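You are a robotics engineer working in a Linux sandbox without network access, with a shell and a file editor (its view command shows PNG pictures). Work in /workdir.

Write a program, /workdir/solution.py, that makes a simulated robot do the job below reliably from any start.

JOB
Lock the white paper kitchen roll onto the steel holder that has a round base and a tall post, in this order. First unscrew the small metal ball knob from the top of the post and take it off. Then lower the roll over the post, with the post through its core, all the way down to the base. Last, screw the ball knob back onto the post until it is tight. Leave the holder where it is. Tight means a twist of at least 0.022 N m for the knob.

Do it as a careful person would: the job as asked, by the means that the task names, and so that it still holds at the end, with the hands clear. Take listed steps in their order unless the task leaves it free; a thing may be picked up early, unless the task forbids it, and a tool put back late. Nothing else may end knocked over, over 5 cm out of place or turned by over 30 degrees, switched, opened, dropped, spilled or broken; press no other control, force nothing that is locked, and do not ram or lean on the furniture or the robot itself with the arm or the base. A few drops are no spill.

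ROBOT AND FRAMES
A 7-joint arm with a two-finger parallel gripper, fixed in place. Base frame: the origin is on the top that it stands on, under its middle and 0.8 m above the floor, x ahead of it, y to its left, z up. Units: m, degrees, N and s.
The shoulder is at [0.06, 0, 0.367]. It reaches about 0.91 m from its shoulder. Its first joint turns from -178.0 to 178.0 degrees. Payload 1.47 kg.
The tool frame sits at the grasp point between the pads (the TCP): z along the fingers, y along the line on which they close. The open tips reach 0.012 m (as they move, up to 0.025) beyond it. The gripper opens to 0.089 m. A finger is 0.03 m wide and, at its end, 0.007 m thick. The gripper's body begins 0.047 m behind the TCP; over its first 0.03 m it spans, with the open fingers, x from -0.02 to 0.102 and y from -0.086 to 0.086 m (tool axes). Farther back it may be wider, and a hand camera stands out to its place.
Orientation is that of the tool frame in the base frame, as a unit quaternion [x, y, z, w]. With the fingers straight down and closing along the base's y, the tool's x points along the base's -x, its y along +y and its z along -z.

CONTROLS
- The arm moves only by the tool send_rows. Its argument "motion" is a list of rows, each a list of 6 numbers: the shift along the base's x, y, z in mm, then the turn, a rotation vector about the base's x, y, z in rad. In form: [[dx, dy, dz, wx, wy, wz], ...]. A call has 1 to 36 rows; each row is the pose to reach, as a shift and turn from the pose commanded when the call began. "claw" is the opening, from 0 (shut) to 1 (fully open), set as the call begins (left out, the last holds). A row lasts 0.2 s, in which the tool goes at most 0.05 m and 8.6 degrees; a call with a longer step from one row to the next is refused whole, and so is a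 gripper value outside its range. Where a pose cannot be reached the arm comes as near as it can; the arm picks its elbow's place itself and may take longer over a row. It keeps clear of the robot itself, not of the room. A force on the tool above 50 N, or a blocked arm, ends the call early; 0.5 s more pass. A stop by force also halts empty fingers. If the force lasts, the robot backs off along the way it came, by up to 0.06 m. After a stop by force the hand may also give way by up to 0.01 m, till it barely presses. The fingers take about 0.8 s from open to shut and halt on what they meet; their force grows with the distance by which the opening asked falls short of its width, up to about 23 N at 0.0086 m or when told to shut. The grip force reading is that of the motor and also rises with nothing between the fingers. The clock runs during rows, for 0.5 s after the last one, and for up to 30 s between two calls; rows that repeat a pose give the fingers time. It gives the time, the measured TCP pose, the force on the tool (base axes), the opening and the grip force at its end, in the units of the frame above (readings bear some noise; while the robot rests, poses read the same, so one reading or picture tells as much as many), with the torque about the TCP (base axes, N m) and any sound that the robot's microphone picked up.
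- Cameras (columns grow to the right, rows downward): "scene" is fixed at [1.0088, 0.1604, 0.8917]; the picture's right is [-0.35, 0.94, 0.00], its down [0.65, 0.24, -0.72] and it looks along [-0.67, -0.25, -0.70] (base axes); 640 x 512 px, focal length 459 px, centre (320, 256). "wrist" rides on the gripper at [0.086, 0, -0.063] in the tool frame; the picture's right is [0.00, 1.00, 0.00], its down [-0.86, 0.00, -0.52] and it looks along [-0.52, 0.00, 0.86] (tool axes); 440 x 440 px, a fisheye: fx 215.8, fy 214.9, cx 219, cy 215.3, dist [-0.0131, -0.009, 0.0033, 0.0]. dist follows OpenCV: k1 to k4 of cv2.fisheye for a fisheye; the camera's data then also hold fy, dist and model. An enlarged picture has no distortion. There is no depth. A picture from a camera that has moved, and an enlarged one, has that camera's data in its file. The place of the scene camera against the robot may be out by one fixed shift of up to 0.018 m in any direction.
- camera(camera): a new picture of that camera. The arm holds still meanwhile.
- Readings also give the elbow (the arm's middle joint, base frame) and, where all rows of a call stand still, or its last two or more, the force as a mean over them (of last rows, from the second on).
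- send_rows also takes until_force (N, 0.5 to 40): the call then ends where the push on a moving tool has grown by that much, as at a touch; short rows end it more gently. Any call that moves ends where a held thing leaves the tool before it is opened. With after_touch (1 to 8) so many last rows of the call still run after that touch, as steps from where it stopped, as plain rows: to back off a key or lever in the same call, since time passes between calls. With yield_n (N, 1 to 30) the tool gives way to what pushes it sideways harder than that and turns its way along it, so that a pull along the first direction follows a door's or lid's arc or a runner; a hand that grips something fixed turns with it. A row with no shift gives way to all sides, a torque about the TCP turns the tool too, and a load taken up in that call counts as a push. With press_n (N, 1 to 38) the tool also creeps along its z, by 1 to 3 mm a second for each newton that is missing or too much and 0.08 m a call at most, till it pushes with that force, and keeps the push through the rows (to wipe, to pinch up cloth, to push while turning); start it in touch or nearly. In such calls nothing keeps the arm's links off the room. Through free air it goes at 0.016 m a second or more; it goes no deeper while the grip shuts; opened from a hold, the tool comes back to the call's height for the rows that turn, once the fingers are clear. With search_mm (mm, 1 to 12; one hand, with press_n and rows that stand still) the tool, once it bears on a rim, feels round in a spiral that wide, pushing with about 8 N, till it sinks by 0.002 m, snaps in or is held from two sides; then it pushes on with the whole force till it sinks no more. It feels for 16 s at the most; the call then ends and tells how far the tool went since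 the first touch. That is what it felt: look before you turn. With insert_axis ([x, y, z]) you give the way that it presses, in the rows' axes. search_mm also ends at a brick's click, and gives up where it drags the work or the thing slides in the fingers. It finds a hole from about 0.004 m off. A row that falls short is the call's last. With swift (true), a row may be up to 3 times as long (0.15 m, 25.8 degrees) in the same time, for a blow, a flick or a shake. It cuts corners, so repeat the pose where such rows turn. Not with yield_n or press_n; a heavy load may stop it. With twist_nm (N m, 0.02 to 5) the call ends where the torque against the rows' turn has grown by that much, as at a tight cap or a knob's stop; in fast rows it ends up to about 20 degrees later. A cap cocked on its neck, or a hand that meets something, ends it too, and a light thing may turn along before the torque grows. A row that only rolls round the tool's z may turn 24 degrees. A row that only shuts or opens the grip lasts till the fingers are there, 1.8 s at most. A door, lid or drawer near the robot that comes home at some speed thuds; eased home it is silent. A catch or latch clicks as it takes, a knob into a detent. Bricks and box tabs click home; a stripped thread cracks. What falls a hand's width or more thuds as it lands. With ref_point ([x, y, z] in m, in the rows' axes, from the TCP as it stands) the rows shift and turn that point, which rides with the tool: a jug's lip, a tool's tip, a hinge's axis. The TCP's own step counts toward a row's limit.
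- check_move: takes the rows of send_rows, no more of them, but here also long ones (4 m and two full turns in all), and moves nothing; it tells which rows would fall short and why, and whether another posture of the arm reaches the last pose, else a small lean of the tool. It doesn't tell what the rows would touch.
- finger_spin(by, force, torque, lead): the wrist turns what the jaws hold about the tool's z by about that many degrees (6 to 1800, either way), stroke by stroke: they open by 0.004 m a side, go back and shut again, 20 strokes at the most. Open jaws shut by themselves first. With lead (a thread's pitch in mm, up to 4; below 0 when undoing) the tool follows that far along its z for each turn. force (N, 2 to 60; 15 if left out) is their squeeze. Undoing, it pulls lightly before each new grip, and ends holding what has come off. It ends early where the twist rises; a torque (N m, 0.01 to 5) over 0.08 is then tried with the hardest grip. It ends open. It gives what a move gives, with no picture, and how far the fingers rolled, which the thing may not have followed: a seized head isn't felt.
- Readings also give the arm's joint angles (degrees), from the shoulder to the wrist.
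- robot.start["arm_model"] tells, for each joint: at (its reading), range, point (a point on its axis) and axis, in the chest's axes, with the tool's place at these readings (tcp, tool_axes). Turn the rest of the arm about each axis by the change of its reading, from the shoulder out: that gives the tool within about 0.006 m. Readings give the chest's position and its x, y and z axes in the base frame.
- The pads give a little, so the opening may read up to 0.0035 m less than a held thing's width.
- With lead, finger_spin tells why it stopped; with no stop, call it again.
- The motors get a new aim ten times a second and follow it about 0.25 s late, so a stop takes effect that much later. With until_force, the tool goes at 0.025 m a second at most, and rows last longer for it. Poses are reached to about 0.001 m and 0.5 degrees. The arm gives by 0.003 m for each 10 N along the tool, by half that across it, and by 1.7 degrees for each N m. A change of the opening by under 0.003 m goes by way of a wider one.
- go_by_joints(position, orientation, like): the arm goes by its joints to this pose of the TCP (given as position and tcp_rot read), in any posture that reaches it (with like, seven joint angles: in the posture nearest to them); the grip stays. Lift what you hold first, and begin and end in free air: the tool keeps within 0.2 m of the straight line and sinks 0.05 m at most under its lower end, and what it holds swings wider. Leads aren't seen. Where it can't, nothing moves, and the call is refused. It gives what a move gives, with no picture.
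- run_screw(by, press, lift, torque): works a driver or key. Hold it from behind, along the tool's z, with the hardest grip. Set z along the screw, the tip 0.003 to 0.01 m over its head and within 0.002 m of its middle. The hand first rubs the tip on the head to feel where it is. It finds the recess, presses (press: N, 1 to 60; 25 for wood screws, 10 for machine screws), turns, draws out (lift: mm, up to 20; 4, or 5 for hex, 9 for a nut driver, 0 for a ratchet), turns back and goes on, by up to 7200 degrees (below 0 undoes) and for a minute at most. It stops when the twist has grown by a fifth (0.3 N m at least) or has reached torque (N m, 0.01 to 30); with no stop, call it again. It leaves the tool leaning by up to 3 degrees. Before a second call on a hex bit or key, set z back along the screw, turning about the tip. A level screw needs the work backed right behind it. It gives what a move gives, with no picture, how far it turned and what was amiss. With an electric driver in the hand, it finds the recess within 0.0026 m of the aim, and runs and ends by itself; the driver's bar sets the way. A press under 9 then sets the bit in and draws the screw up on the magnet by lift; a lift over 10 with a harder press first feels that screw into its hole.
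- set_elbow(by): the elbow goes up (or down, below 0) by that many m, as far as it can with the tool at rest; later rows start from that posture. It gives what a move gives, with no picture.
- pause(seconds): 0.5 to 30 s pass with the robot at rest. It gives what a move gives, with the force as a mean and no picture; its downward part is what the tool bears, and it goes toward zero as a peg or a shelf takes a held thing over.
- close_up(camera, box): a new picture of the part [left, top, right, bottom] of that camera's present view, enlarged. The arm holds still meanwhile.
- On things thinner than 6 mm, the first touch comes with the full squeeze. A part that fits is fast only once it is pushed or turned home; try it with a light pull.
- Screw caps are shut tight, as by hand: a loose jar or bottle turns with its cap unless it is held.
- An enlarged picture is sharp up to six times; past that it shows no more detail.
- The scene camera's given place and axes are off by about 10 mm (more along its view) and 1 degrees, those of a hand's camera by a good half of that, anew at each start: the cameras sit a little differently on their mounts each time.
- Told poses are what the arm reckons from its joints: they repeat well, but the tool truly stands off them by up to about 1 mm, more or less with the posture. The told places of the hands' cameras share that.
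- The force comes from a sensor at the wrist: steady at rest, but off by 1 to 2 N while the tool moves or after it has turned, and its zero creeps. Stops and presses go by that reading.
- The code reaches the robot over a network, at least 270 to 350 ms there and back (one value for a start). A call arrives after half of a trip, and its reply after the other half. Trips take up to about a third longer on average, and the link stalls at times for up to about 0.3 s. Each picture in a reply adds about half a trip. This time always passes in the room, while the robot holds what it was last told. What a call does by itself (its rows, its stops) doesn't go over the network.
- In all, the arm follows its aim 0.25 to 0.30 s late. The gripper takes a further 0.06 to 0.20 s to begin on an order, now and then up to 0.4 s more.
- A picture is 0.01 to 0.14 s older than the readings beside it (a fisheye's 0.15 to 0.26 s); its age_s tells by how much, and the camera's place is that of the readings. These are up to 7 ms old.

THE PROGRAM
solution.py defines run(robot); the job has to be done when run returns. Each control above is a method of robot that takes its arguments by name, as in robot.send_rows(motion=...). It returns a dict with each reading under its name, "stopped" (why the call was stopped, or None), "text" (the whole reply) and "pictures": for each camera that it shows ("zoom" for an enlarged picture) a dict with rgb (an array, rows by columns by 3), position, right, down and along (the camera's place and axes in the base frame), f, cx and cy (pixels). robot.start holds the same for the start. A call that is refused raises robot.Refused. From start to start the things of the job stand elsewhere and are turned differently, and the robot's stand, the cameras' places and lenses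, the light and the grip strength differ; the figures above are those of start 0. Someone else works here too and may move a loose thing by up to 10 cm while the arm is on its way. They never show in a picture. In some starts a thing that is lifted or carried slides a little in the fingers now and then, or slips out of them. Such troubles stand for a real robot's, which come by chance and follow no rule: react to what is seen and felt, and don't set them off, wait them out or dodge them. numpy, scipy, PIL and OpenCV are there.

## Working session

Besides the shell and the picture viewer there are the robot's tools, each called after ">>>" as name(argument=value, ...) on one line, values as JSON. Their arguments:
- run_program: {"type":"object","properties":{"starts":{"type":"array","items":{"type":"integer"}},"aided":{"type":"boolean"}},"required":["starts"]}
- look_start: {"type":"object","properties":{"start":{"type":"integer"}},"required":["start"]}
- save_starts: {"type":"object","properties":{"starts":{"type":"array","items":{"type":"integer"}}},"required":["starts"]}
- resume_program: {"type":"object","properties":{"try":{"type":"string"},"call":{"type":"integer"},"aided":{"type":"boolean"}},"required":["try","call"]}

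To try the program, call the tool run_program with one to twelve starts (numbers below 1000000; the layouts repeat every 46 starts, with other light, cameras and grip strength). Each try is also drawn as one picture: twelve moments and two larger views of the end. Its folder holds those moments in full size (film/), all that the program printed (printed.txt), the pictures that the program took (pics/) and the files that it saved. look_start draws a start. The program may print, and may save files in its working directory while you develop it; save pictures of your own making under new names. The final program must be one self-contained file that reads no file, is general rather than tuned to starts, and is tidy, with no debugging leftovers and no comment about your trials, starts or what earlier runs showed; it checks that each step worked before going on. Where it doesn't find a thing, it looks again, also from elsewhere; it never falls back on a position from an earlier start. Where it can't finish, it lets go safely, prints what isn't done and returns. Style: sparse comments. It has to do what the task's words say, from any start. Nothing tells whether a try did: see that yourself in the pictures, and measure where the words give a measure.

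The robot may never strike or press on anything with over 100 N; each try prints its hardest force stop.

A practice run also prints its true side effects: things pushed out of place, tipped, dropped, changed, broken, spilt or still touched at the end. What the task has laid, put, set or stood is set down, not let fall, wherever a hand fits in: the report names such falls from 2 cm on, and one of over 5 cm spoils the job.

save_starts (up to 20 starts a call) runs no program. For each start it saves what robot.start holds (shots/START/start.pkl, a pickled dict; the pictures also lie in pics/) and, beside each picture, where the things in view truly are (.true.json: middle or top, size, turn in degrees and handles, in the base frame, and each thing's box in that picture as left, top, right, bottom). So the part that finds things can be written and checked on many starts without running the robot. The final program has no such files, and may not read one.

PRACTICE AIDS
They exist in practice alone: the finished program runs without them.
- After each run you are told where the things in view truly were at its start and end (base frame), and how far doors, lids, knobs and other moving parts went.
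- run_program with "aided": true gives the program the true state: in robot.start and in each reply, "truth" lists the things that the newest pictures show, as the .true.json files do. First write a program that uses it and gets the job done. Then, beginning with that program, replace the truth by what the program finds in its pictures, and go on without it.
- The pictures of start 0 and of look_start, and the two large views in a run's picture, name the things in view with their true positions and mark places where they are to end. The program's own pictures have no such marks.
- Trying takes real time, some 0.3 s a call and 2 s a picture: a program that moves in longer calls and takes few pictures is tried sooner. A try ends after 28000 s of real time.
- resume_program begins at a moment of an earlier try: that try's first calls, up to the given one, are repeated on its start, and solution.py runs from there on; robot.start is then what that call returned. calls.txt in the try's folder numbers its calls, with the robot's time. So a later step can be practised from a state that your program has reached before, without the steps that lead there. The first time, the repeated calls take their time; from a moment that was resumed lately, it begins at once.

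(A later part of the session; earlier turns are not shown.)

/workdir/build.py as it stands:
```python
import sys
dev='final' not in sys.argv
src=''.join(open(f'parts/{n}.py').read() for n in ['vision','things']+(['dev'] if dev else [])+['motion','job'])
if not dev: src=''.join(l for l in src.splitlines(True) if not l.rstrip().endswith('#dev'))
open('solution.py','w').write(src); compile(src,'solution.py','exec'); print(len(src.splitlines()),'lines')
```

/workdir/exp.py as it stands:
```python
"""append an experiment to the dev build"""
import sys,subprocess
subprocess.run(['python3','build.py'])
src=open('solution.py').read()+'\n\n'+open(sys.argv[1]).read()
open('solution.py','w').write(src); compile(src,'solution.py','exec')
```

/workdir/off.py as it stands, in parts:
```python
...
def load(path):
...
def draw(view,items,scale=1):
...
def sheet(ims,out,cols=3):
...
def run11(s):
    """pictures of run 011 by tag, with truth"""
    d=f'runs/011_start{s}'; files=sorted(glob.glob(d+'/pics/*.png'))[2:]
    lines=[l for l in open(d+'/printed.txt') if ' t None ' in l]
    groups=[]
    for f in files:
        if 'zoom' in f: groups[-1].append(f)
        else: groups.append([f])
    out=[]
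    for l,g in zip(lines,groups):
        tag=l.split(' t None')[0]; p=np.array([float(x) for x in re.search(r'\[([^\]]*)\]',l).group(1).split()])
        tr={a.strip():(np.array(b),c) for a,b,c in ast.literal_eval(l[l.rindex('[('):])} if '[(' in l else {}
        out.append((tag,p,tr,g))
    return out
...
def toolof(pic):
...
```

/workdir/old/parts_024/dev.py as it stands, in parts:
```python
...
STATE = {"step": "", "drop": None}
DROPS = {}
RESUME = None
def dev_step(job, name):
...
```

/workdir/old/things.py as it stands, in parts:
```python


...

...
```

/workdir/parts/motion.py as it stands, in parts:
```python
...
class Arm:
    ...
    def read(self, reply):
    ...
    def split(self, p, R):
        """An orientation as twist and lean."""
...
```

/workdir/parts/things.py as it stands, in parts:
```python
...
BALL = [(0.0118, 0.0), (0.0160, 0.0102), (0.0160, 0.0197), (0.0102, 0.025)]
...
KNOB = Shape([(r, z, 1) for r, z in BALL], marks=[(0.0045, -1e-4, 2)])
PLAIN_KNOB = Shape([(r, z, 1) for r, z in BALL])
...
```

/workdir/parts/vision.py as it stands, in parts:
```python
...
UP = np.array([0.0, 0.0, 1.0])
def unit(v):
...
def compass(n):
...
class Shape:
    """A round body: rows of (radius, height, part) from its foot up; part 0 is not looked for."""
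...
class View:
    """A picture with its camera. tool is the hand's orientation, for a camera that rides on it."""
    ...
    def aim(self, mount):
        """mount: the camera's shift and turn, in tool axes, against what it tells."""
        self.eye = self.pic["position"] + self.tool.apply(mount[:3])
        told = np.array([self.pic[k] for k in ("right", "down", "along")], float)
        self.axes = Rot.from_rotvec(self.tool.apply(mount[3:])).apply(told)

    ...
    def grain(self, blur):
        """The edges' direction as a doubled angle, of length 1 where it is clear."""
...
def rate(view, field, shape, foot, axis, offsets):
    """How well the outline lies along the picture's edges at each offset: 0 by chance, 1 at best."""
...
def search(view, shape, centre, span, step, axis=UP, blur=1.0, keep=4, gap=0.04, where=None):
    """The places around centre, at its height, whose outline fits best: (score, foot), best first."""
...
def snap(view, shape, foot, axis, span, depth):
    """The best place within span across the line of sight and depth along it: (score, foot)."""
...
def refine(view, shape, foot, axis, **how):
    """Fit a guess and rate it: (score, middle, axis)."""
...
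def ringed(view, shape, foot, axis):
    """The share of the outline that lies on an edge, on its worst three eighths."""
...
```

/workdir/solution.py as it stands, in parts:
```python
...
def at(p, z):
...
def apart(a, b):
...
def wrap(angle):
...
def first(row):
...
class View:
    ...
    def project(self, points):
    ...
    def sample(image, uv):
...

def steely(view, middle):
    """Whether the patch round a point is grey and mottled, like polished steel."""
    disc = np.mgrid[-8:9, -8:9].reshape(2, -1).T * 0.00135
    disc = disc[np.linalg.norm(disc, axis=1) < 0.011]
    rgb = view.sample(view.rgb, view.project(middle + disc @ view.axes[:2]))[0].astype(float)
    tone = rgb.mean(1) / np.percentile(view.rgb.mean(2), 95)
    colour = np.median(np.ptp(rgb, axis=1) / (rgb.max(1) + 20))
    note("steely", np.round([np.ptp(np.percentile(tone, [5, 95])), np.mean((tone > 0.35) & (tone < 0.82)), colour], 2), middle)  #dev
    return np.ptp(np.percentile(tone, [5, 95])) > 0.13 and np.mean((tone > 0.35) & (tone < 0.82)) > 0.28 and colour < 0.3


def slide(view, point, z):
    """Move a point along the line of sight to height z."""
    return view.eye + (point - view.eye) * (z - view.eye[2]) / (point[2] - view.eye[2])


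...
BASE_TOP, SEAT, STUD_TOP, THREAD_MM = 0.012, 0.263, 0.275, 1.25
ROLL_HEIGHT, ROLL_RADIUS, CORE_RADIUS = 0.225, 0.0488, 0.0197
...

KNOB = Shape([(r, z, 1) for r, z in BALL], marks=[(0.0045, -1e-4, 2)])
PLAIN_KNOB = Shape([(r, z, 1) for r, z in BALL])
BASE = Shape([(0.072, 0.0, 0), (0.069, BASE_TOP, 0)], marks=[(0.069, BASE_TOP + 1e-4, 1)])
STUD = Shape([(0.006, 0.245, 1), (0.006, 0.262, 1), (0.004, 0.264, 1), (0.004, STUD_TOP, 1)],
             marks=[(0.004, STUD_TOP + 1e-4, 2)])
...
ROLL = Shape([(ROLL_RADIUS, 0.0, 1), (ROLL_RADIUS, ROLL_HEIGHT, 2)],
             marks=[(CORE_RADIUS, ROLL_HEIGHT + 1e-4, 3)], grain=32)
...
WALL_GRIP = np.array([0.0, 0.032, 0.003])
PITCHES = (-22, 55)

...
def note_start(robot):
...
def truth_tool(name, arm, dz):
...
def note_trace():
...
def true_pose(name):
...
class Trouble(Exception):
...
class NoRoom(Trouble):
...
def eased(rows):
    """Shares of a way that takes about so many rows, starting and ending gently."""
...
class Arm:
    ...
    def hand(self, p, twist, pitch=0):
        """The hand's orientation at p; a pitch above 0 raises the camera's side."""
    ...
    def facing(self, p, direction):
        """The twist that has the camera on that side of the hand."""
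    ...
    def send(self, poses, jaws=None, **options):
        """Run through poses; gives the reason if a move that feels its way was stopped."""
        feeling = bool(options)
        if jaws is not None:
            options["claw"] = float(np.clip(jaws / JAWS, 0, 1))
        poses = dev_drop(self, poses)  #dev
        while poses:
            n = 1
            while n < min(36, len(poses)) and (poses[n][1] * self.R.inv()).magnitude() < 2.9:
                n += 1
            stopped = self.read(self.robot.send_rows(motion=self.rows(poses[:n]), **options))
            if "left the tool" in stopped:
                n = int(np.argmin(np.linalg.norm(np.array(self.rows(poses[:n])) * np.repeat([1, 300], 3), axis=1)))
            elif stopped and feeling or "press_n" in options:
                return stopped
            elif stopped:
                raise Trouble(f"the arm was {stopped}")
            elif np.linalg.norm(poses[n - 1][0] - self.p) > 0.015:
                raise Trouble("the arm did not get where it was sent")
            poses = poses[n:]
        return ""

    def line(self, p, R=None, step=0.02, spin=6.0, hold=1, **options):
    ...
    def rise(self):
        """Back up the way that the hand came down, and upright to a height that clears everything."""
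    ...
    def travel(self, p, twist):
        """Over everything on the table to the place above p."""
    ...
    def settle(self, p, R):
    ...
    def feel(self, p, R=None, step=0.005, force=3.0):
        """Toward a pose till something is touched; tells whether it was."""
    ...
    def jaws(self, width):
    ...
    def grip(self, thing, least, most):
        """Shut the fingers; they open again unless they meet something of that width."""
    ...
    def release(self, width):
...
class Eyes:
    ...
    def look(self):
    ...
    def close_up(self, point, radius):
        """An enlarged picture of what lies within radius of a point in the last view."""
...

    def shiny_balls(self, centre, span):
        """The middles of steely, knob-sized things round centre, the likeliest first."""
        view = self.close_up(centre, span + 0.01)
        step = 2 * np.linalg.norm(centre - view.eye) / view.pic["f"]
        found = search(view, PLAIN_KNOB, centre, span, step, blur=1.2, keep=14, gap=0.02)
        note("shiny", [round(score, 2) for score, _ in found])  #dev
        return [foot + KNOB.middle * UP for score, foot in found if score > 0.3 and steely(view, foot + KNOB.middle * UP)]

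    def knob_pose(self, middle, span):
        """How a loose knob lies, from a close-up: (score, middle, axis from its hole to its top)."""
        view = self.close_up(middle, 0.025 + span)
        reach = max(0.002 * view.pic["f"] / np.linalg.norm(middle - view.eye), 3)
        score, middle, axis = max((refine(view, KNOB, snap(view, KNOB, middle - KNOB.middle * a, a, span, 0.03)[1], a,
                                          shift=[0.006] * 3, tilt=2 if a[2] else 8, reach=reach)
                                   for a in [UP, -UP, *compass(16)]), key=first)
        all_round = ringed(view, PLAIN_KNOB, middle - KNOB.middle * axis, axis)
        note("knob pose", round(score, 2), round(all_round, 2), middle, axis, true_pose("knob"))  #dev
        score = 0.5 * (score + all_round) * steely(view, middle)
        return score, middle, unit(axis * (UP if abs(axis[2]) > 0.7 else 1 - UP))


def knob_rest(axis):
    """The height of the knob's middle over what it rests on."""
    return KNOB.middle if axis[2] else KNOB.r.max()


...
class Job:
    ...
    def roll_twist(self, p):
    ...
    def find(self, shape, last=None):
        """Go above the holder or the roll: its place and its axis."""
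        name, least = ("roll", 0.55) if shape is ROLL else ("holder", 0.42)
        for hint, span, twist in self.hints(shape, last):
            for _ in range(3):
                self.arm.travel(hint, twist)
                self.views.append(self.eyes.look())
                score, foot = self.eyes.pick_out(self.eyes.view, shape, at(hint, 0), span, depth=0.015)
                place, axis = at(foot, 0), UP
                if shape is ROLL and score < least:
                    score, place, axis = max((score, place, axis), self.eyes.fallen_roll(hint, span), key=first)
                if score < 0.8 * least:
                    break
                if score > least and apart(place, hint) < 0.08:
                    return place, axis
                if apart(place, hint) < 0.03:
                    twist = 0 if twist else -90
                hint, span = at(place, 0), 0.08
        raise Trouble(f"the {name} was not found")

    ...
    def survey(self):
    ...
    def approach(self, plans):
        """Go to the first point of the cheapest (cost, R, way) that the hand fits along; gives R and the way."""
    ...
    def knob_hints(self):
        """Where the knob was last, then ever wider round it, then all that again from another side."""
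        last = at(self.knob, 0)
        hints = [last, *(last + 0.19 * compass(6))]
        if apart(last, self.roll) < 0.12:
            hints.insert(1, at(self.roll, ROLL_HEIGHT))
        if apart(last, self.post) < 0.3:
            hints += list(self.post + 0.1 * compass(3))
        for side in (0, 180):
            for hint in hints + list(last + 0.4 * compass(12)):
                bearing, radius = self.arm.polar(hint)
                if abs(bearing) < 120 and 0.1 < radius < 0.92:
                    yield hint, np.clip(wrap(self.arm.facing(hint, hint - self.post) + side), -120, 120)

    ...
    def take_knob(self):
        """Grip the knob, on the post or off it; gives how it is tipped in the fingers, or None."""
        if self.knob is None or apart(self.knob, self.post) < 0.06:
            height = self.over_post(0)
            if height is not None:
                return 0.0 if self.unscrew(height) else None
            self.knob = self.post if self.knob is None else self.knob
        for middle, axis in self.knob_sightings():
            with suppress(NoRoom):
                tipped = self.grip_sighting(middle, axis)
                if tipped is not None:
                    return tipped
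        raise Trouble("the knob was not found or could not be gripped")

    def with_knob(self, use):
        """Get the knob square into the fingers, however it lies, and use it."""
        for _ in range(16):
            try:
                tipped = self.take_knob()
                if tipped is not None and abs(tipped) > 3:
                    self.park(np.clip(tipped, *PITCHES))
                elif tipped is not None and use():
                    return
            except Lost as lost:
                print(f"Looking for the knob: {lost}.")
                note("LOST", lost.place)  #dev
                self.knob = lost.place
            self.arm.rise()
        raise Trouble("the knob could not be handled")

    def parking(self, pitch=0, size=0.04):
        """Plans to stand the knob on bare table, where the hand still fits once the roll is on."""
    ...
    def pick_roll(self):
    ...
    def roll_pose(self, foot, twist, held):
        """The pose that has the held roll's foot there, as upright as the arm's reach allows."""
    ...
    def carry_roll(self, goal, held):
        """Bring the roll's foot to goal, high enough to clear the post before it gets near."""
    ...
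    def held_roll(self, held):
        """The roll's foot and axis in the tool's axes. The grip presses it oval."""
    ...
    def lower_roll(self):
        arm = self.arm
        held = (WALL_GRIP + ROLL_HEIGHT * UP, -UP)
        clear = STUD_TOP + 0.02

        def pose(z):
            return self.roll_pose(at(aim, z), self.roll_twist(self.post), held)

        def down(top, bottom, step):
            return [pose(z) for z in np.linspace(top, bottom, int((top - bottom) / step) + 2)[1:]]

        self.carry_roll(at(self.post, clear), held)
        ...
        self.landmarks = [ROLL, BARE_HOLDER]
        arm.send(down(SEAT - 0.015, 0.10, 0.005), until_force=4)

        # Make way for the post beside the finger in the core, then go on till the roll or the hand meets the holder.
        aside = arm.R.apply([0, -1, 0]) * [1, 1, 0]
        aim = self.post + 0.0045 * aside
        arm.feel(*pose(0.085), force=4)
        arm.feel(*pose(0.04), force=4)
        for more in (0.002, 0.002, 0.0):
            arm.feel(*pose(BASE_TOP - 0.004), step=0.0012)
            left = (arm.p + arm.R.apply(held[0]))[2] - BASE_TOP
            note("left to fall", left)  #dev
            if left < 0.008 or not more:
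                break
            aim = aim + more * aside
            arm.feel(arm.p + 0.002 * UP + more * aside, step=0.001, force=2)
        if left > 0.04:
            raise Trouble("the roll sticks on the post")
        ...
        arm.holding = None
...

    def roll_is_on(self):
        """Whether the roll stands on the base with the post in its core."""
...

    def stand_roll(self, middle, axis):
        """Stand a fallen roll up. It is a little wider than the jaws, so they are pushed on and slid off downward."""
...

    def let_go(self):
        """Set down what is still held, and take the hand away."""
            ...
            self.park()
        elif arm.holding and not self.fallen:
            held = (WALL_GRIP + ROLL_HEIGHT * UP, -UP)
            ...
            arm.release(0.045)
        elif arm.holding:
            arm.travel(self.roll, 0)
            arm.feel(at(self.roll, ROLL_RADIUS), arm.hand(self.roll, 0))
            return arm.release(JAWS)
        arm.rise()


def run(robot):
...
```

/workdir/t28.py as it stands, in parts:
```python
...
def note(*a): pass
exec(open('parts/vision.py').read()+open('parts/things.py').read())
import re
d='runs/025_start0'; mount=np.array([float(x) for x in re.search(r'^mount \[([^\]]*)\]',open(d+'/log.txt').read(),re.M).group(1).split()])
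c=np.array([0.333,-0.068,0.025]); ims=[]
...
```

View /workdir/a.png

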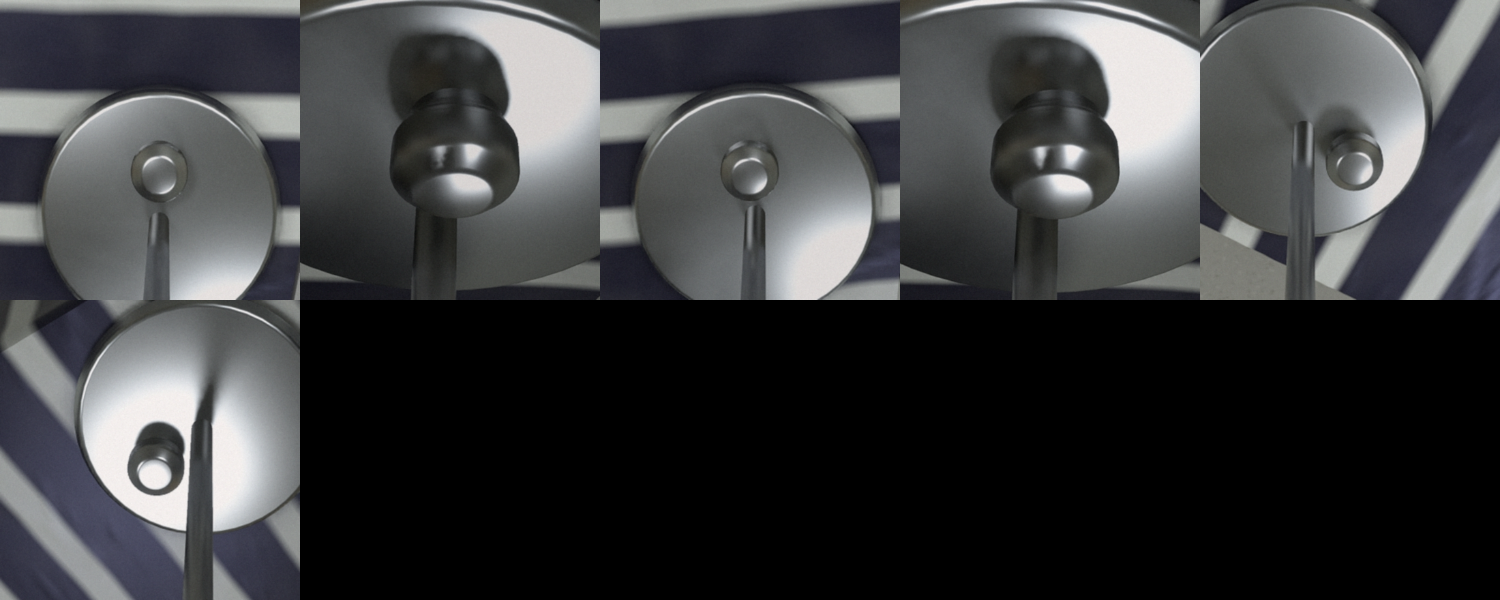

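```bash
cd /workdir && cat > t29.py <<'E'
import sys,re,glob,pickle
from off import *
def note(*a): pass
exec(open('parts/vision.py').read()+open('parts/things.py').read())
def arr(s): return np.array([float(x) for x in s.replace(',',' ').split()])
data=[]
for d in sorted(glob.glob('runs/02[45]_start*')):
    L=open(d+'/log.txt').read()
    mount=arr(re.search(r'^mount \[([^\]]*)\]',L,re.M).group(1))
    zs=[]
    for f in sorted(glob.glob(d+'/pics/*.png')):
        if 'wrist' in f: w=f
        if 'zoom' in f: zs.append((f,w,json.load(open(f.replace('.png','.json')))))
    k=0
    for m in re.finditer(r'^knob pose (\S+)(?: \S+)? \[([^\]]*)\] \[([^\]]*)\] \(\[([^\]]*)\], (\S+), (\S+)\)',L,re.M):
        sc,mid,ax,tr,tilt,yaw=float(m[1]),arr(m[2]),arr(m[3]),arr(m[4]),float(m[5]),float(m[6])
        for j in range(k,len(zs)):
            f,w,pic=zs[j]
            q=(mid-pic['position'])@np.array([pic[x] for x in('right','down','along')]).T
            if q[2]<0.03 or pic['f']/q[2]<2000: continue
            uv=np.array([pic['cx'],pic['cy']])+pic['f']*q[:2]/q[2]
            if np.abs(uv/440-0.5).max()>0.4: continue
            v=View(load(f),toolof(load(w)),mount)
            s=rate(v,v.grain(0.9),KNOB,mid-KNOB.middle*unit(ax),unit(ax),np.zeros((1,3)))[0]
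            if abs(s-sc)<0.06:
                k=j+1
                true=np.linalg.norm(np.cross(unit(mid-v.eye),tr-v.eye))<0.012
                data.append(dict(f=f,w=w,mount=mount,sc=sc,mid=mid,ax=unit(ax),tr=tr,tilt=tilt,yaw=yaw,true=true)); break
        else: print(d,'no pic',sc,end='; ')
pickle.dump(data,open('kp.pkl','wb')); print(len(data),sum(x['true'] for x in data))
ims=[]
for x in data:
    if x['true'] and ((x['tilt']<20)!=(x['ax'][2]>0.7) or x['tilt']>20):
        v=View(load(x['f']),toolof(load(x['w'])),x['mount']); print(x['f'][5:],x['tilt'],x['yaw'],np.round(x['ax'],2),x['sc'])
        ims.append(cv2.resize(draw(v,[(KNOB,x['mid']-KNOB.middle*x['ax'],x['ax'])]),(250,250),interpolation=cv2.INTER_AREA))
sheet(ims,'a.png',6)
E
python3 t29.py
```

```text
runs/024_start15 no pic 0.52; runs/024_start15 no pic 0.74; runs/024_start26 no pic 0.74; runs/024_start26 no pic 0.73; runs/024_start8 no pic 0.54; runs/024_start8 no pic 0.68; runs/024_start8 no pic 0.64; runs/024_start8 no pic 0.55; runs/025_start0 no pic 0.71; runs/025_start0 no pic 0.73; runs/025_start0 no pic 0.73; runs/025_start1 no pic 0.53; runs/025_start1 no pic 0.68; runs/025_start1 no pic 0.4; runs/025_start1 no pic 0.49; runs/025_start3 no pic 0.65; 104 64
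024_start15/pics/160_zoom.png 90.0 177.0 [ 0.08  1.   -0.01] 0.5
024_start15/pics/178_zoom.png 90.0 177.0 [-0.05 -1.    0.01] 0.74
025_start0/pics/067_zoom.png 0.0 -101.0 [0.66 0.72 0.21] 0.66
025_start1/pics/096_zoom.png 0.0 71.0 [ 0.43 -0.9  -0.12] 0.69
025_start1/pics/156_zoom.png 168.0 -65.0 [-0.99 -0.02 -0.13] 0.62
025_start1/pics/211_zoom.png 168.0 -65.0 [-0.01  0.    1.  ] 0.76
025_start1/pics/220_zoom.png 168.0 -65.0 [ 0.18 -0.01 -0.98] 0.79
025_start1/pics/232_zoom.png 168.0 -65.0 [ 0.19  0.01 -0.98] 0.83
025_start1/pics/256_zoom.png 90.0 -135.0 [ 0.67 -0.74 -0.  ] 0.76
025_start1/pics/265_zoom.png 90.0 -135.0 [ 0.7  -0.71  0.01] 0.81
025_start1/pics/313_zoom.png 90.0 -72.0 [-0.94 -0.34  0.01] 0.71
025_start1/pics/323_zoom.png 90.0 -72.0 [-0.95 -0.31 -0.04] 0.77
025_start3/pics/106_zoom.png 0.0 -136.0 [ 0.66  0.74 -0.08] 0.59
025_start3/pics/147_zoom.png 0.0 -136.0 [0.91 0.42 0.05] 0.63
025_start3/pics/169_zoom.png 0.0 -136.0 [0.89 0.46 0.03] 0.6
025_start3/pics/190_zoom.png 0.0 -136.0 [0.92 0.4  0.02] 0.61
025_start3/pics/251_zoom.png 0.0 -136.0 [0.89 0.46 0.04] 0.63
025_start3/pics/274_zoom.png 0.0 -136.0 [0.89 0.45 0.01] 0.61
025_start3/pics/295_zoom.png 0.0 -136.0 [0.9  0.43 0.04] 0.61
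```

View /workdir/a.png

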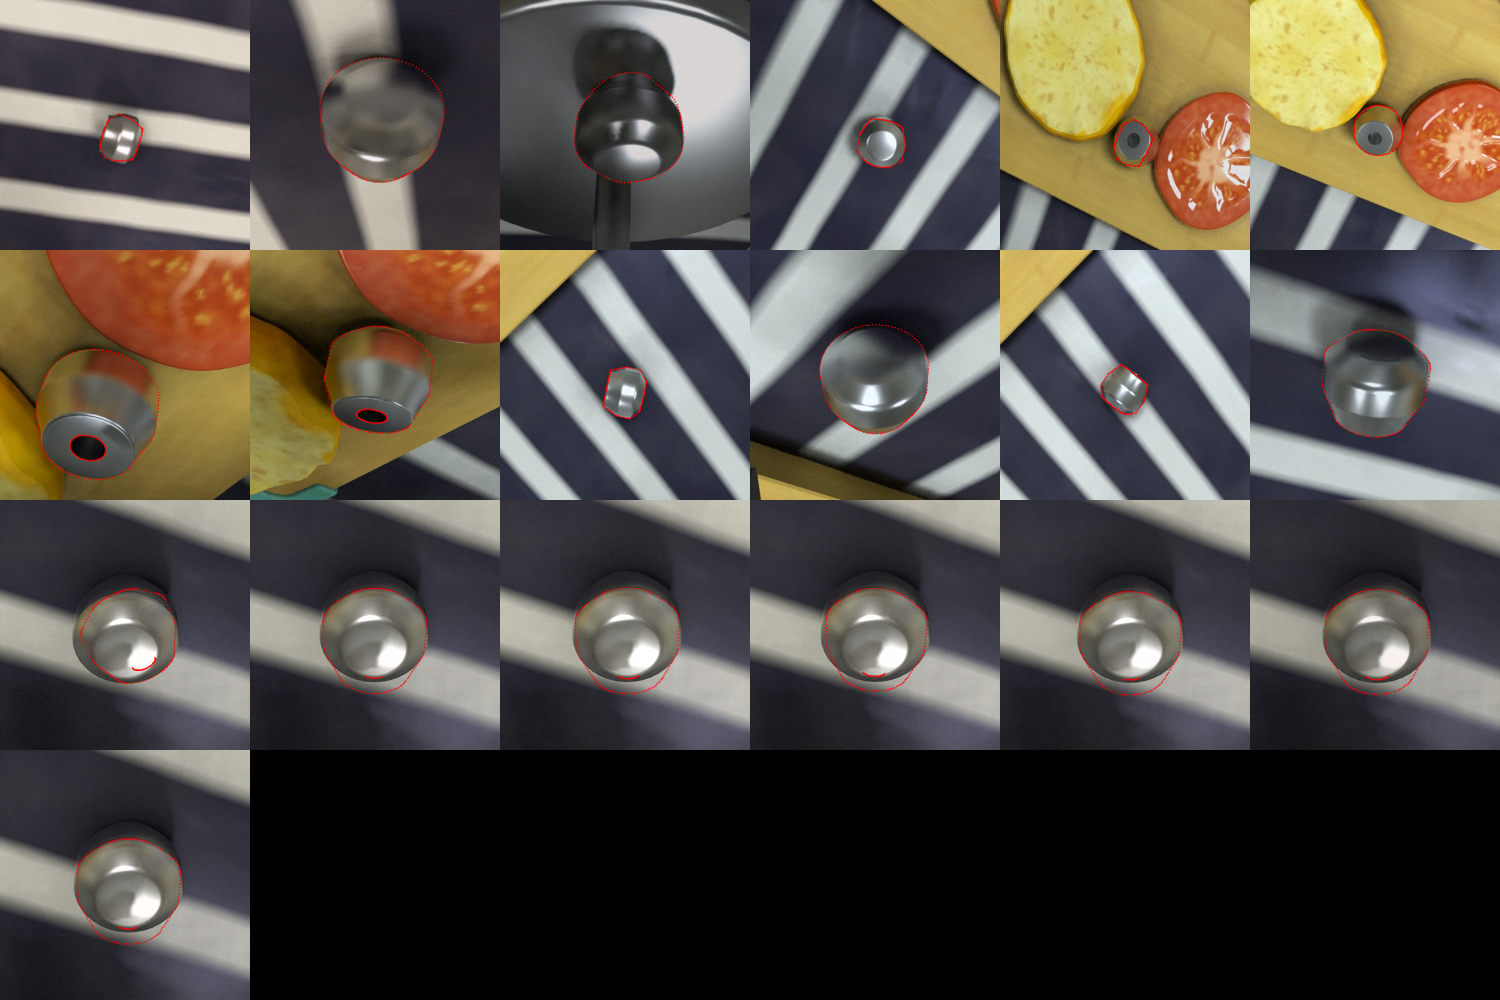

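```bash
cd /workdir && cat > t30.py <<'E'
import pickle,sys,time
from off import *
from multiprocessing import Pool
def note(*a): pass
exec(open('parts/vision.py').read()+open('parts/things.py').read())
D=[]
for x in pickle.load(open('kp.pkl','rb')):
    ax=UP if x['tilt']<20 else -UP if x['tilt']>150 else x['ax']*(-1 if '160_zoom' in x['f'] else 1)
    D.append((x['f'][5:-9],View(load(x['f']),toolof(load(x['w'])),x['mount']),x['tr'] if x['true'] else x['mid'],ax if x['true'] else None))
M=np.array([-0.0002,0.0051,-0.0052,-0.0015,0.0024,-0.0014])
def axis_of(t):
    if t['tilt']>150: return -UP
    a=np.radians(t['yaw']-90); return np.array([np.cos(a),np.sin(a),0])*(-1 if t['yaw']==-147 else 1)
D+=[(tag,View(pic,Rot.from_quat(q),M),np.array(t['centre']),axis_of(t)) for tag,pic,q,t in pickle.load(open('tip.pkl','rb')) if tag!='held' and not tag.endswith('far')]
B=[(r,z,1) for r,z in BALL]
SH={'hole':KNOB,'top1':Shape(B,marks=[(0.0045,-1e-4,2),(0.0098,0.0251,1)]),'top3':Shape(B,marks=[(0.0045,-1e-4,2),(0.0098,0.0251,3)]),
    'both1':Shape(B,marks=[(0.0045,-1e-4,2),(0.0098,0.0251,1),(0.0114,-1e-4,1)])}
def job(k):
    tag,v,c,ax=D[k]; out={}; rng=np.random.default_rng(k)
    far=np.linalg.norm(c-v.eye); span=0.005 if far>0.3 else 0.012
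    mid=c+rng.normal(0,0.0015,3); reach=max(0.002*v.pic['f']/far,3)
    for name,S in SH.items():
        R=[]
        for a in [UP,-UP,*compass(16)]:
            for how,foot in (('snap',snap(v,S,mid-S.middle*a,a,span,0.03)[1]),('direct',mid-S.middle*a)):
                s,m,b=refine(v,S,foot,a,shift=[0.006]*3,tilt=2 if a[2] else 8,reach=reach)
                R.append((how,s,ringed(v,PLAIN_KNOB,m-S.middle*b,b),m,b))
        out[name]=R
    return out
if __name__=='__main__':
    t=time.time(); R=Pool(2).map(job,range(len(D))); print(time.time()-t)
    pickle.dump(([(d[0],d[2],d[3],d[1].eye) for d in D],R),open('kr.pkl','wb'))
E
timeout 570 python3 t30.py; cat > t31.py <<'E'
import pickle,numpy as np
D,R=pickle.load(open('kr.pkl','rb'))
for name in R[0]:
  for hows in (('snap',),('snap','direct')):
    for w in (0,0.3,0.5):
        bad=[];mar=[];ts=[];fs=[]
        for (tag,c,ax,eye),r in zip(D,R):
            H=[((1-w)*s+w*g,m,b) for how,s,g,m,b in r[name] if how in hows]
            best=max(h[0] for h in H)
            if ax is None: fs.append(best); continue
            ok=max([h[0] for h in H if h[2]@ax>0.93],default=0); no=max(h[0] for h in H if h[2]@ax<0.8)
            mar.append(ok-no); ts.append(ok)
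            if ok<no: bad.append(tag.replace('_start','').replace('pics/',''))
        print(name,len(hows),w,'wrong',len(bad),'of',len(mar),'margin p10 %.2f'%np.percentile(mar,10),'true',np.round(np.percentile(ts,[0,5,50]),2),'false',np.round(np.percentile(fs,[50,90,100]),2),bad[:3])
E
python3 t31.py
```

```text
504.2883343696594
hole 1 0 wrong 10 of 84 margin p10 -0.07 true [0.45 0.53 0.77] false [0.52 0.65 0.67] ['0250/123', '0251/108', '0251/156']
hole 1 0.3 wrong 12 of 84 margin p10 -0.08 true [0.39 0.46 0.77] false [0.43 0.57 0.62] ['02415/125', '0250/117', '0251/108']
hole 1 0.5 wrong 17 of 84 margin p10 -0.10 true [0.32 0.4  0.76] false [0.36 0.51 0.59] ['02415/102', '02415/125', '0244/112']
hole 2 0 wrong 6 of 84 margin p10 0.01 true [0.45 0.58 0.77] false [0.53 0.66 0.68] ['0250/123', '0251/108', '0251/156']
hole 2 0.3 wrong 8 of 84 margin p10 0.02 true [0.39 0.48 0.77] false [0.43 0.58 0.65] ['0250/117', '0251/108', '0251/156']
hole 2 0.5 wrong 9 of 84 margin p10 0.00 true [0.33 0.43 0.79] false [0.38 0.54 0.62] ['02415/102', '0250/117', '0251/108']
top1 1 0 wrong 9 of 84 margin p10 -0.00 true [0.2  0.58 0.75] false [0.53 0.65 0.67] ['02415/202', '0246/123', '0246/146']
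top1 1 0.3 wrong 5 of 84 margin p10 0.02 true [0.36 0.56 0.74] false [0.43 0.57 0.62] ['0250/067', '0251/156', '0251/211']
top1 1 0.5 wrong 7 of 84 margin p10 0.03 true [0.32 0.52 0.76] false [0.39 0.51 0.59] ['0250/067', '0251/156', '0251/211']
top1 2 0 wrong 9 of 84 margin p10 -0.00 true [0.49 0.6  0.75] false [0.55 0.66 0.68] ['02415/202', '0246/123', '0246/146']
top1 2 0.3 wrong 5 of 84 margin p10 0.02 true [0.39 0.59 0.75] false [0.44 0.58 0.65] ['0251/156', '0251/211', '0253/138']
top1 2 0.5 wrong 6 of 84 margin p10 0.03 true [0.33 0.56 0.76] false [0.4  0.54 0.62] ['0251/156', '0251/211', '0251/346']
top3 1 0 wrong 16 of 84 margin p10 -0.04 true [0.27 0.51 0.71] false [0.53 0.66 0.73] ['0240/092', '02415/178', '02415/202']
top3 1 0.3 wrong 10 of 84 margin p10 -0.00 true [0.39 0.48 0.71] false [0.44 0.57 0.65] ['0240/092', '02415/178', '02415/202']
top3 1 0.5 wrong 8 of 84 margin p10 0.02 true [0.32 0.51 0.74] false [0.4  0.53 0.59] ['0240/092', '02415/202', '0251/156']
top3 2 0 wrong 15 of 84 margin p10 -0.04 true [0.32 0.55 0.72] false [0.55 0.67 0.73] ['0240/092', '02415/178', '02415/202']
top3 2 0.3 wrong 9 of 84 margin p10 0.00 true [0.39 0.56 0.72] false [0.45 0.59 0.65] ['0240/092', '02415/178', '02415/202']
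top3 2 0.5 wrong 9 of 84 margin p10 -0.00 true [0.33 0.54 0.75] false [0.4  0.55 0.62] ['0240/092', '02415/202', '0251/156']
both1 1 0 wrong 10 of 84 margin p10 -0.00 true [0.19 0.54 0.74] false [0.51 0.65 0.67] ['02415/202', '0246/123', '0246/146']
both1 1 0.3 wrong 9 of 84 margin p10 0.00 true [0.35 0.46 0.74] false [0.42 0.57 0.62] ['0250/067', '0250/111', '0251/120']
both1 1 0.5 wrong 10 of 84 margin p10 -0.01 true [0.29 0.42 0.75] false [0.36 0.51 0.59] ['0250/111', '0251/120', '0251/156']
both1 2 0 wrong 9 of 84 margin p10 -0.00 true [0.19 0.61 0.74] false [0.52 0.66 0.68] ['02415/202', '0246/123', '0246/146']
both1 2 0.3 wrong 6 of 84 margin p10 0.02 true [0.35 0.56 0.75] false [0.43 0.58 0.65] ['0250/067', '0250/111', '0251/211']
both1 2 0.5 wrong 6 of 84 margin p10 0.01 true [0.4  0.49 0.76] false [0.38 0.54 0.62] ['0250/111', '0251/156', '0251/211']
```

```bash
cd /workdir && cat > t31.py <<'E'
import pickle,numpy as np
D,R=pickle.load(open('kr.pkl','rb'))
for names in (('top1',),('top1','hole')):
  print(names)
  for (tag,c,ax,eye),r in zip(D,R):
    if ax is None: continue
    H=[(0.65*s+0.35*g,m,b,s,g) for n in names for how,s,g,m,b in r[n]]
    ok=max([h for h in H if h[2]@ax>0.93],key=lambda h:h[0],default=H[0]); no=max((h for h in H if h[2]@ax<0.8),key=lambda h:h[0])
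    if ok[0]-no[0]<0.04 or ok[0]<0.55 or np.linalg.norm(np.cross(ok[1]-c,(c-eye)/np.linalg.norm(c-eye)))>0.002: print(' ',tag,round(np.linalg.norm(c-eye),2),np.round(ax,1),'ok',np.round([ok[0],ok[3],ok[4]],2),np.round(ok[1]-c,3),'no',np.round([no[0],no[3],no[4]],2),np.round(no[2],1))
E
python3 t31.py
```

```text
('top1',)
  024_start0/pics/092 0.46 [0. 0. 1.] ok [0.73 0.82 0.57] [-0.001 -0.001 -0.005] no [0.72 0.8  0.57] [ 0.2 -0.9 -0.3]
  024_start15/pics/202 0.46 [0. 0. 1.] ok [0.69 0.66 0.75] [-0.005 -0.003 -0.025] no [0.66 0.71 0.56] [-0.7 -0.7 -0.1]
  024_start6/pics/146 0.47 [0. 0. 1.] ok [0.73 0.81 0.6 ] [-0.002 -0.001 -0.003] no [0.7  0.84 0.43] [-0.4 -0.9 -0.3]
  025_start1/pics/156 0.43 [-0. -0. -1.] ok [0.41 0.54 0.17] [-0.003 -0.001  0.041] no [0.51 0.55 0.43] [-0.9  0.4  0.2]
  025_start1/pics/211 0.48 [-0. -0. -1.] ok [0.45 0.6  0.17] [-0.002 -0.001 -0.002] no [0.63 0.58 0.71] [-0. -0.  1.]
  025_start1/pics/291 0.46 [0. 0. 1.] ok [0.71 0.79 0.57] [-0.    -0.    -0.003] no [0.69 0.73 0.63] [-0.9  0.3 -0.2]
  025_start1/pics/346 0.46 [0. 0. 1.] ok [0.64 0.77 0.41] [-0.001 -0.001 -0.01 ] no [0.63 0.71 0.48] [-0.9 -0.4 -0.1]
  025_start3/pics/138 0.47 [0. 0. 1.] ok [0.65 0.76 0.45] [-0.001 -0.004 -0.014] no [0.68 0.77 0.5 ] [-0.1 -1.  -0.1]
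  025_start3/pics/242 0.47 [0. 0. 1.] ok [0.7  0.78 0.56] [-0.001  0.    -0.005] no [0.69 0.76 0.55] [-0.7  0.7 -0.1]
  lying farzoom 0.47 [-0.9  0.4  0. ] ok [0.6  0.69 0.42] [-0.015  0.    -0.049] no [0.6  0.69 0.43] [ 0.9 -0.4 -0.1]
  second farzoom 0.47 [-0. -0. -1.] ok [0.38 0.5  0.15] [-0.002 -0.001 -0.006] no [0.56 0.57 0.54] [ 1. -0. -0.]
('top1', 'hole')
  025_start1/pics/156 0.43 [-0. -0. -1.] ok [0.41 0.54 0.17] [-0.003 -0.001  0.041] no [0.62 0.63 0.61] [-0. -0.  1.]
  025_start1/pics/211 0.48 [-0. -0. -1.] ok [0.45 0.6  0.17] [-0.002 -0.001 -0.002] no [0.77 0.77 0.78] [-0.  0.  1.]
  025_start1/pics/291 0.46 [0. 0. 1.] ok [0.76 0.87 0.57] [-0.001 -0.002 -0.011] no [0.74 0.83 0.57] [-0.  -1.  -0.1]
  025_start3/pics/138 0.47 [0. 0. 1.] ok [0.65 0.76 0.45] [-0.001 -0.004 -0.014] no [0.69 0.77 0.54] [-0.  -1.  -0.1]
  025_start3/pics/242 0.47 [0. 0. 1.] ok [0.7  0.81 0.51] [-0.001  0.    -0.005] no [0.69 0.76 0.55] [-0.7  0.7 -0.1]
  lying farzoom 0.47 [-0.9  0.4  0. ] ok [0.6  0.69 0.42] [-0.015  0.    -0.049] no [0.6  0.69 0.43] [ 0.9 -0.4 -0.1]
  second farzoom 0.47 [-0. -0. -1.] ok [0.38 0.5  0.15] [-0.002 -0.001 -0.006] no [0.56 0.57 0.54] [ 1. -0. -0.]
```

```bash
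cd /workdir && grep -oE "^(STEP.*|turns.*|left to.*|touched.*)|\('stand', [^)]*\)" runs/025_start3/log.txt | uniq | head -30 | tr '\n' ';' | cut -c1-1300; echo; cat > ed.py <<'E'
def sub(path,a,b):
    s=open(path).read(); assert s.count(a)==1,(path,a,s.count(a)); open(path,'w').write(s.replace(a,b))
def between(path,a,b,new):
    s=open(path).read(); assert s.count(a)==1,(path,a,s.count(a)); i=s.index(a); j=s.index(b,i) if b else len(s); open(path,'w').write(s[:i]+new+s[j:])
V,T,M,J,D=['parts/%s.py'%n for n in ('vision','things','motion','job','dev')]
E
python3 - <<'E'
from ed import *
between(V,'def steely(','def slide(','''def steely(view, middle):
    """1 if the patch round a point is grey and mottled like polished steel, less if only mottled, 0 if plain."""
    disc = np.mgrid[-8:9, -8:9].reshape(2, -1).T * 0.00135
    disc = disc[np.linalg.norm(disc, axis=1) < 0.011]
    rgb = view.sample(view.rgb, view.project(middle + disc @ view.axes[:2]))[0].astype(float)
    tone = rgb.mean(1) / np.percentile(view.rgb.mean(2), 95)
    colour = np.median(np.ptp(rgb, axis=1) / (rgb.max(1) + 20))
    note("steely", np.round([np.ptp(np.percentile(tone, [5, 95])), np.mean((tone > 0.35) & (tone < 0.82)), colour], 2), middle)  #dev
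    if np.ptp(np.percentile(tone, [5, 95])) < 0.19:
        return 0.0
    return 1.0 if np.mean((tone > 0.35) & (tone < 0.82)) > 0.22 and colour < 0.3 else 0.85


''')
sub(T,'''KNOB = Shape([(r, z, 1) for r, z in BALL], marks=[(0.0045, -1e-4, 2)])
PLAIN_KNOB = Shape([(r, z, 1) for r, z in BALL])
''','''KNOB = Shape([(r, z, 1) for r, z in BALL])
LOOSE_KNOB = Shape([(r, z, 1) for r, z in BALL], marks=[(0.0098, 0.0251, 1), (0.0045, -1e-4, 2)])
''')
between(M,'    def shiny_balls',None,'''    def shiny_balls(self, centre, span):
        """The middles of steely, knob-sized things round centre, the likeliest first."""
        view = self.close_up(centre, span + 0.01)
        step = 2 * np.linalg.norm(centre - view.eye) / view.pic["f"]
        found = search(view, KNOB, centre, span, step, blur=1.2, keep=14, gap=0.02)
        note("shiny", [round(score, 2) for score, _ in found])  #dev
        middles = [foot + KNOB.middle * UP for score, foot in found if score > 0.3]
        return [middle for middle in middles if steely(view, middle) == 1]

    def knob_pose(self, guess, span):
        """How a loose knob lies, from a close-up: (score, middle, axis from its hole to its top)."""
        view = self.close_up(guess, 0.025 + span)
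        reach = max(0.002 * view.pic["f"] / np.linalg.norm(guess - view.eye), 3)
        fits = []
        for axis in [UP, -UP, *compass(16)]:
            foot = guess - KNOB.middle * axis
            for foot in (foot, snap(view, LOOSE_KNOB, foot, axis, span, 0.03)[1]):
                score, middle, found = refine(view, LOOSE_KNOB, foot, axis, shift=[0.006] * 3,
                                              tilt=2 if axis[2] else 8, reach=reach)
                fits.append((0.65 * score + 0.35 * ringed(view, KNOB, middle - KNOB.middle * found, found), middle, found))
        score, middle, axis = max(fits, key=first)
        score *= steely(view, middle)
        note("knob pose", round(score, 2), middle, axis, true_pose("knob"))  #dev
        return score, middle, unit(axis * (UP if abs(axis[2]) > 0.7 else 1 - UP))
''')
sub(M,'raise Trouble("the arm did not get where it was sent")','raise NoRoom("the arm did not get where it was sent")')
between(J,'''        for more in (0.002, 0.002, 0.0):''','''        if left > 0.04:''','''        arm.feel(*pose(BASE_TOP - 0.004), step=0.0012)
        left = (arm.p + arm.R.apply(held[0]))[2] - BASE_TOP
        note("left to fall", left)  #dev
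''')
sub(J,'''                if abs(bearing) < 120 and 0.1 < radius < 0.92:''','''                if abs(bearing) < 115 and 0.1 + 0.002 * max(bearing - 40, 0) < radius < 0.92:''')
sub(J,'''            arm.travel(hint, twist)
            stud =''','''            with suppress(NoRoom):
                arm.travel(hint, twist)
            stud =''')
sub(J,'''                self.arm.travel(hint, twist)
                self.views''','''                with suppress(NoRoom):
                    self.arm.travel(hint, twist)
                self.views''')
between(J,'    def stand_roll(','    def let_go(','''    def end_grip(self, middle, out, yaw):
        """The hand's orientation and way to pinch the wall at the fallen roll's end that faces out."""
        arm = self.arm
        end = middle + ROLL.middle * out
        R = arm.hand(end, wrap(arm.facing(end, -out) + yaw), min(70 - np.degrees(np.arcsin(out[2])), 74))
        depth = 0.011 + 0.02 * max(R.inv().apply(-out)[1], 0)
        p = end - depth * out - R.apply([0, 0.036, 0.0085])
        return R, [p + 0.045 * unit(out - R.apply(UP)), p]

    def pick_fallen_roll(self, middle, axis):
        """Pinch the wall at one end and raise that end till the roll hangs from the fingers."""
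        arm, eyes = self.arm, self.eyes
        choices = [(out, yaw) for out in (axis, -axis) for yaw in (0, -10, 10, -20, 20, -30, 30)]
        grips = [self.end_grip(middle, *choice) for choice in choices]
        R, _ = self.approach([(abs(yaw) / 12 + abs(arm.split(middle, R)[0]) / 200, R, way)
                              for (_, yaw), (R, way) in zip(choices, grips)])
        out, yaw = next(choice for choice, grip in zip(choices, grips) if grip[0] is R)
        arm.jaws(0.066)
        view = eyes.look()
        foot = snap(view, ROLL, middle - ROLL.middle * out, out, 0.015, 0.01)[1]
        score, middle, out = refine(view, ROLL, foot, out, shift=[0.006] * 3, tilt=4, reach=6)
        note("fallen near", score, middle, out, "yaw", yaw, true_pose("roll"))  #dev
        if score < 0.5:
            return False
        R, way = self.end_grip(middle, out, yaw)
        arm.settle(way[0], R)
        arm.feel(way[1], R, step=0.003, force=4)
        if np.linalg.norm(way[1] - arm.p) > 0.006 or not arm.grip("roll", 0.022, 0.042):
            arm.line(way[0], R, step=0.006)
            return False

        arm.trail, self.fallen = [], False
        self.roll = at(middle + 0.5 * ROLL.middle * out, 0)
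        p, upright = self.roll_pose(at(self.roll, 0.08), np.clip(arm.split(arm.p, R)[0], -170, 170), HANGING)
        turn = (upright * arm.R.inv()).as_rotvec()
        arm.send([(arm.p + (p - arm.p) * [t * t, t * t, t],
                   Rot.from_rotvec(turn * max(1 - np.arccos(min(t, 1)) / np.radians(70), 0.2 * t)) * arm.R)
                  for t in np.sin(np.array(eased(30)) * np.pi / 2)])
        return True

    def put_roll_on(self):
        for _ in range(14):
            try:
                place, axis = self.find(ROLL, self.roll)
                self.roll, self.fallen = at(place, 0), axis[2] < 0.7
                if self.fallen:
                    held = self.pick_fallen_roll(place, axis)
                else:
                    held = apart(place, self.post) > 0.025 and self.pick_roll()
                if held:
                    self.lower_roll()
                if not self.fallen and apart(self.roll, self.post) < 0.025 and self.roll_is_on():
                    self.landmarks = [ROLL]
                    return
            except Lost as lost:
                print(f"Looking for the roll: {lost}.")
                note("LOST", lost.place)  #dev
                self.roll = lost.place
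            self.arm.rise()
        raise Trouble("the roll did not get onto the post")

''')
sub(T,'PITCHES =','HANGING = (WALL_GRIP + ROLL_HEIGHT * UP, -UP)  # the held roll\'s foot and axis in the tool\'s axes\nPITCHES =')
sub(J,'''        held = (WALL_GRIP + ROLL_HEIGHT * UP, -UP)
        clear =''','''        held = HANGING
        clear =''')
between(J,'''        elif arm.holding and not self.fallen:''','''        arm.rise()


def run''','''        elif arm.holding:
            foot = arm.p + arm.R.apply(HANGING[0])
            arm.line(*self.roll_pose(at(foot, STUD_TOP + 0.02), arm.split(foot, arm.R)[0], HANGING), step=0.01)
            self.carry_roll(at(self.roll, STUD_TOP + 0.02), HANGING)
            arm.feel(*self.roll_pose(at(self.roll, -0.003), self.roll_twist(self.post), HANGING))
            arm.release(0.045)
''')
between(D,'DROPS = ','RESUME','DROPS = {}\n')
E
cat > ex/fall.py <<'E'
PLANS={0.3484:[(0.58,0.02,0),(0.55,0.0,80),(0.66,0.0,200),(0.62,-0.02,45)],0.3108:[(0.40,-0.02,10),(0.62,-0.04,120),(0.45,0.08,-50),(0.72,0.05,160)]}
def run(robot):
    note_start(robot); job=Job(robot); arm=job.arm; eyes=job.eyes
    job.survey(); job.knob=job.post
    def T(): t=TRUTH["roll"]; return t["centre"],t["tilt"],t["yaw"]
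    held=False
    for x,y,deg in PLANS[round(robot.start["position"][0],4)]:
      try:
        if not held:
            place,axis=job.find(ROLL,job.roll); job.roll,job.fallen=at(place,0),axis[2]<0.7
            held=job.pick_fallen_roll(place,axis) if job.fallen else job.pick_roll()
            if not held: print("no hold"); arm.rise(); continue
        spot=np.array([x,y,0]); job.carry_roll(at(spot,0.08),HANGING)
        arm.feel(*job.roll_pose(at(spot,-0.01),arm.twist,HANGING),step=0.003); arm.release(0.045); arm.line(arm.p+0.06*UP); held=False
        d=np.array([np.cos(np.radians(deg)),np.sin(np.radians(deg)),0]); q=spot-0.09*d
        arm.travel(q,np.clip(wrap(arm.facing(q,d)+90),-170,170)); arm.jaws(0); arm.line(at(q,0.21)); arm.line(at(q+0.11*d,0.21),step=0.008); arm.rise(); job.roll=spot
        for k in range(3):
            place,axis=job.find(ROLL,job.roll); job.roll,job.fallen=at(place,0),axis[2]<0.7
            print("found",place,axis,T()); note("CASE",deg,k)
            held=job.pick_fallen_roll(place,axis) if job.fallen else job.pick_roll()
            if held: break
            print("  failed",arm.p); arm.rise()
        if held:
            eyes.look(); h=job.held_roll(HANGING); print("  held",h,arm.opening,truth_tool("roll",arm,0),arm.joints)
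      except Trouble as e:
        note_trace(); print("trouble",e); held=bool(arm.holding)
        if isinstance(e,Lost): job.roll=e.place
        if not held: arm.rise()
E
python3 exp.py ex/fall.py; grep -n PLAIN_KNOB solution.py
```

```text
STEP finding the holder and the roll;STEP taking the knob off;('stand', [0.454, 0.037, 0.138], 0, 29.0);turns 2180.0;('stand', [0.454, 0.037, 0.138], 0, 29.0);STEP lowering the roll over the post;('stand', [0.454, 0.037, 0.138], 0, 29.0);left to fall 0.0181;('stand', [0.452, 0.036, 0.138], 0, 29.0);left to fall 0.0188;('stand', [0.449, 0.036, 0.138], 0, 29.0);left to fall 0.0161;STEP screwing the knob back on tight;('stand', [0.448, 0.036, 0.138], 0, 29.0);touched at 0.27;('stand', [0.449, 0.036, 0.138], 0, 29.0);

1409 lines
```

>>> run_program(starts=[1,4], aided=true)

```text
start 1: the program ran to its end; ended at 234 s after 110 calls; force stops 0; side effects: roll stand roll is still touched; picture: runs/026_start1/film.png
truly, at the start (base frame, m): kitchen roll stand middle [0.416, -0.01, 0.138], turned 139.0 degrees; kitchen roll middle [0.643, 0.051, 0.113], turned 43.0 degrees; knob middle [0.416, -0.01, 0.275], turned 139.0 degrees
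truly, at the end (base frame, m): kitchen roll stand middle [0.416, -0.01, 0.138], turned 139.0 degrees; kitchen roll middle [0.677, 0.039, 0.132], turned 24.0 degrees; knob middle [0.416, -0.01, 0.275], turned 139.0 degrees; bun top middle [0.563, 0.291, 0.031]; lettuce leaf middle [0.45, 0.288, 0.025], its own corners [[0.417, 0.245, 0.024], [0.47, 0.24, 0.022], [0.496, 0.325, 0.037], [0.411, 0.318, 0.03]], 100% lying open; lettuce leaf middle [0.446, 0.287, 0.021], its own corners [[0.395, 0.262, 0.019], [0.479, 0.236, 0.021], [0.474, 0.328, 0.027], [0.399, 0.326, 0.023]], 100% lying open; slotted turner middle [0.888, 0.222, 0.02], turned 0.0 degrees; tomato slice middle [0.344, 0.26, 0.022]
found [0.6596 0.0155 0.    ] [0. 0. 1.] ([0.661, 0.016, 0.113], 0, 34.0)
  held (array([0.0059, 0.0299, 0.2262]), array([-0.0176,  0.0125, -0.9998])) 0.03 (array([-0.0004,  0.0317,  0.1154]), 0) [0.0, 22.6, 1.8, 100.8, -0.8, 56.5, -89.3]
trouble the roll slipped out of the fingers
found [ 0.5841 -0.0275  0.    ] [0. 0. 1.] ([0.583, -0.027, 0.113], 0, 25.0)
  held (array([0.0005, 0.0303, 0.2252]), array([ 0.0047,  0.0085, -1.    ])) 0.0305 (array([0.0003, 0.0318, 0.1156]), 0) [-5.1, 8.9, 2.2, 119.9, -0.4, 51.0, -89.4]
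found [0.6786 0.0366 0.    ] [0. 0. 1.] ([0.679, 0.038, 0.113], 0, 24.0)
  held (array([0.0003, 0.0321, 0.2275]), array([ 0.0002,  0.0049, -1.    ])) 0.0317 (array([-0.0007,  0.0322,  0.1166]), 0) [0.0, 26.3, 4.3, 95.1, -2.0, 58.7, -88.5]

start 4: the program ran to its end; ended at 268 s after 116 calls; force stops 0; side effects: none; picture: runs/026_start4/film.png
truly, at the start (base frame, m): kitchen roll stand middle [0.231, -0.045, 0.138], turned -121.0 degrees; kitchen roll middle [0.426, 0.015, 0.113], turned -141.0 degrees; knob middle [0.231, -0.045, 0.275], turned -121.0 degrees
truly, at the end (base frame, m): kitchen roll stand middle [0.231, -0.045, 0.138], turned -121.0 degrees; kitchen roll middle [0.719, 0.05, 0.113], turned -141.0 degrees; bun top middle [0.613, 0.241, 0.031]
truly, parts that move: drip tray slides from 0 (shut) to 85 (open) mm: 0 at the start, 0 to 0 on the way, 0 at the end
found [ 0.4818 -0.0083  0.    ] [0. 0. 1.] ([0.482, -0.007, 0.113], 0, 119.0)
  held (array([0.002 , 0.0331, 0.2268]), array([-0.0088, -0.0033, -1.    ])) 0.0296 (array([0.0007, 0.0324, 0.115 ]), 0) [20.6, -9.6, -21.3, 140.6, -4.8, 49.0, -86.4]
found [0.5749 0.0288 0.    ] [0. 0. 1.] ([0.576, 0.028, 0.113], 0, 30.0)
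  held (array([0.    , 0.0299, 0.2254]), array([ 0.0019,  0.0068, -1.    ])) 0.03 (array([0.0006, 0.0326, 0.1162]), 0) [-1.2, 8.0, 4.6, 120.8, -1.1, 51.6, -89.2]
found [0.5038 0.0211 0.    ] [0. 0. 1.] ([0.505, 0.021, 0.113], 0, -49.0)
  held (array([0.    , 0.0319, 0.2277]), array([ 0.003 ,  0.0049, -1.    ])) 0.0307 (array([-0.0009,  0.0326,  0.1158]), 0) [6.3, -4.9, -3.7, 136.4, 0.2, 48.6, -90.3]
trouble the arm did not get where it was sent
```

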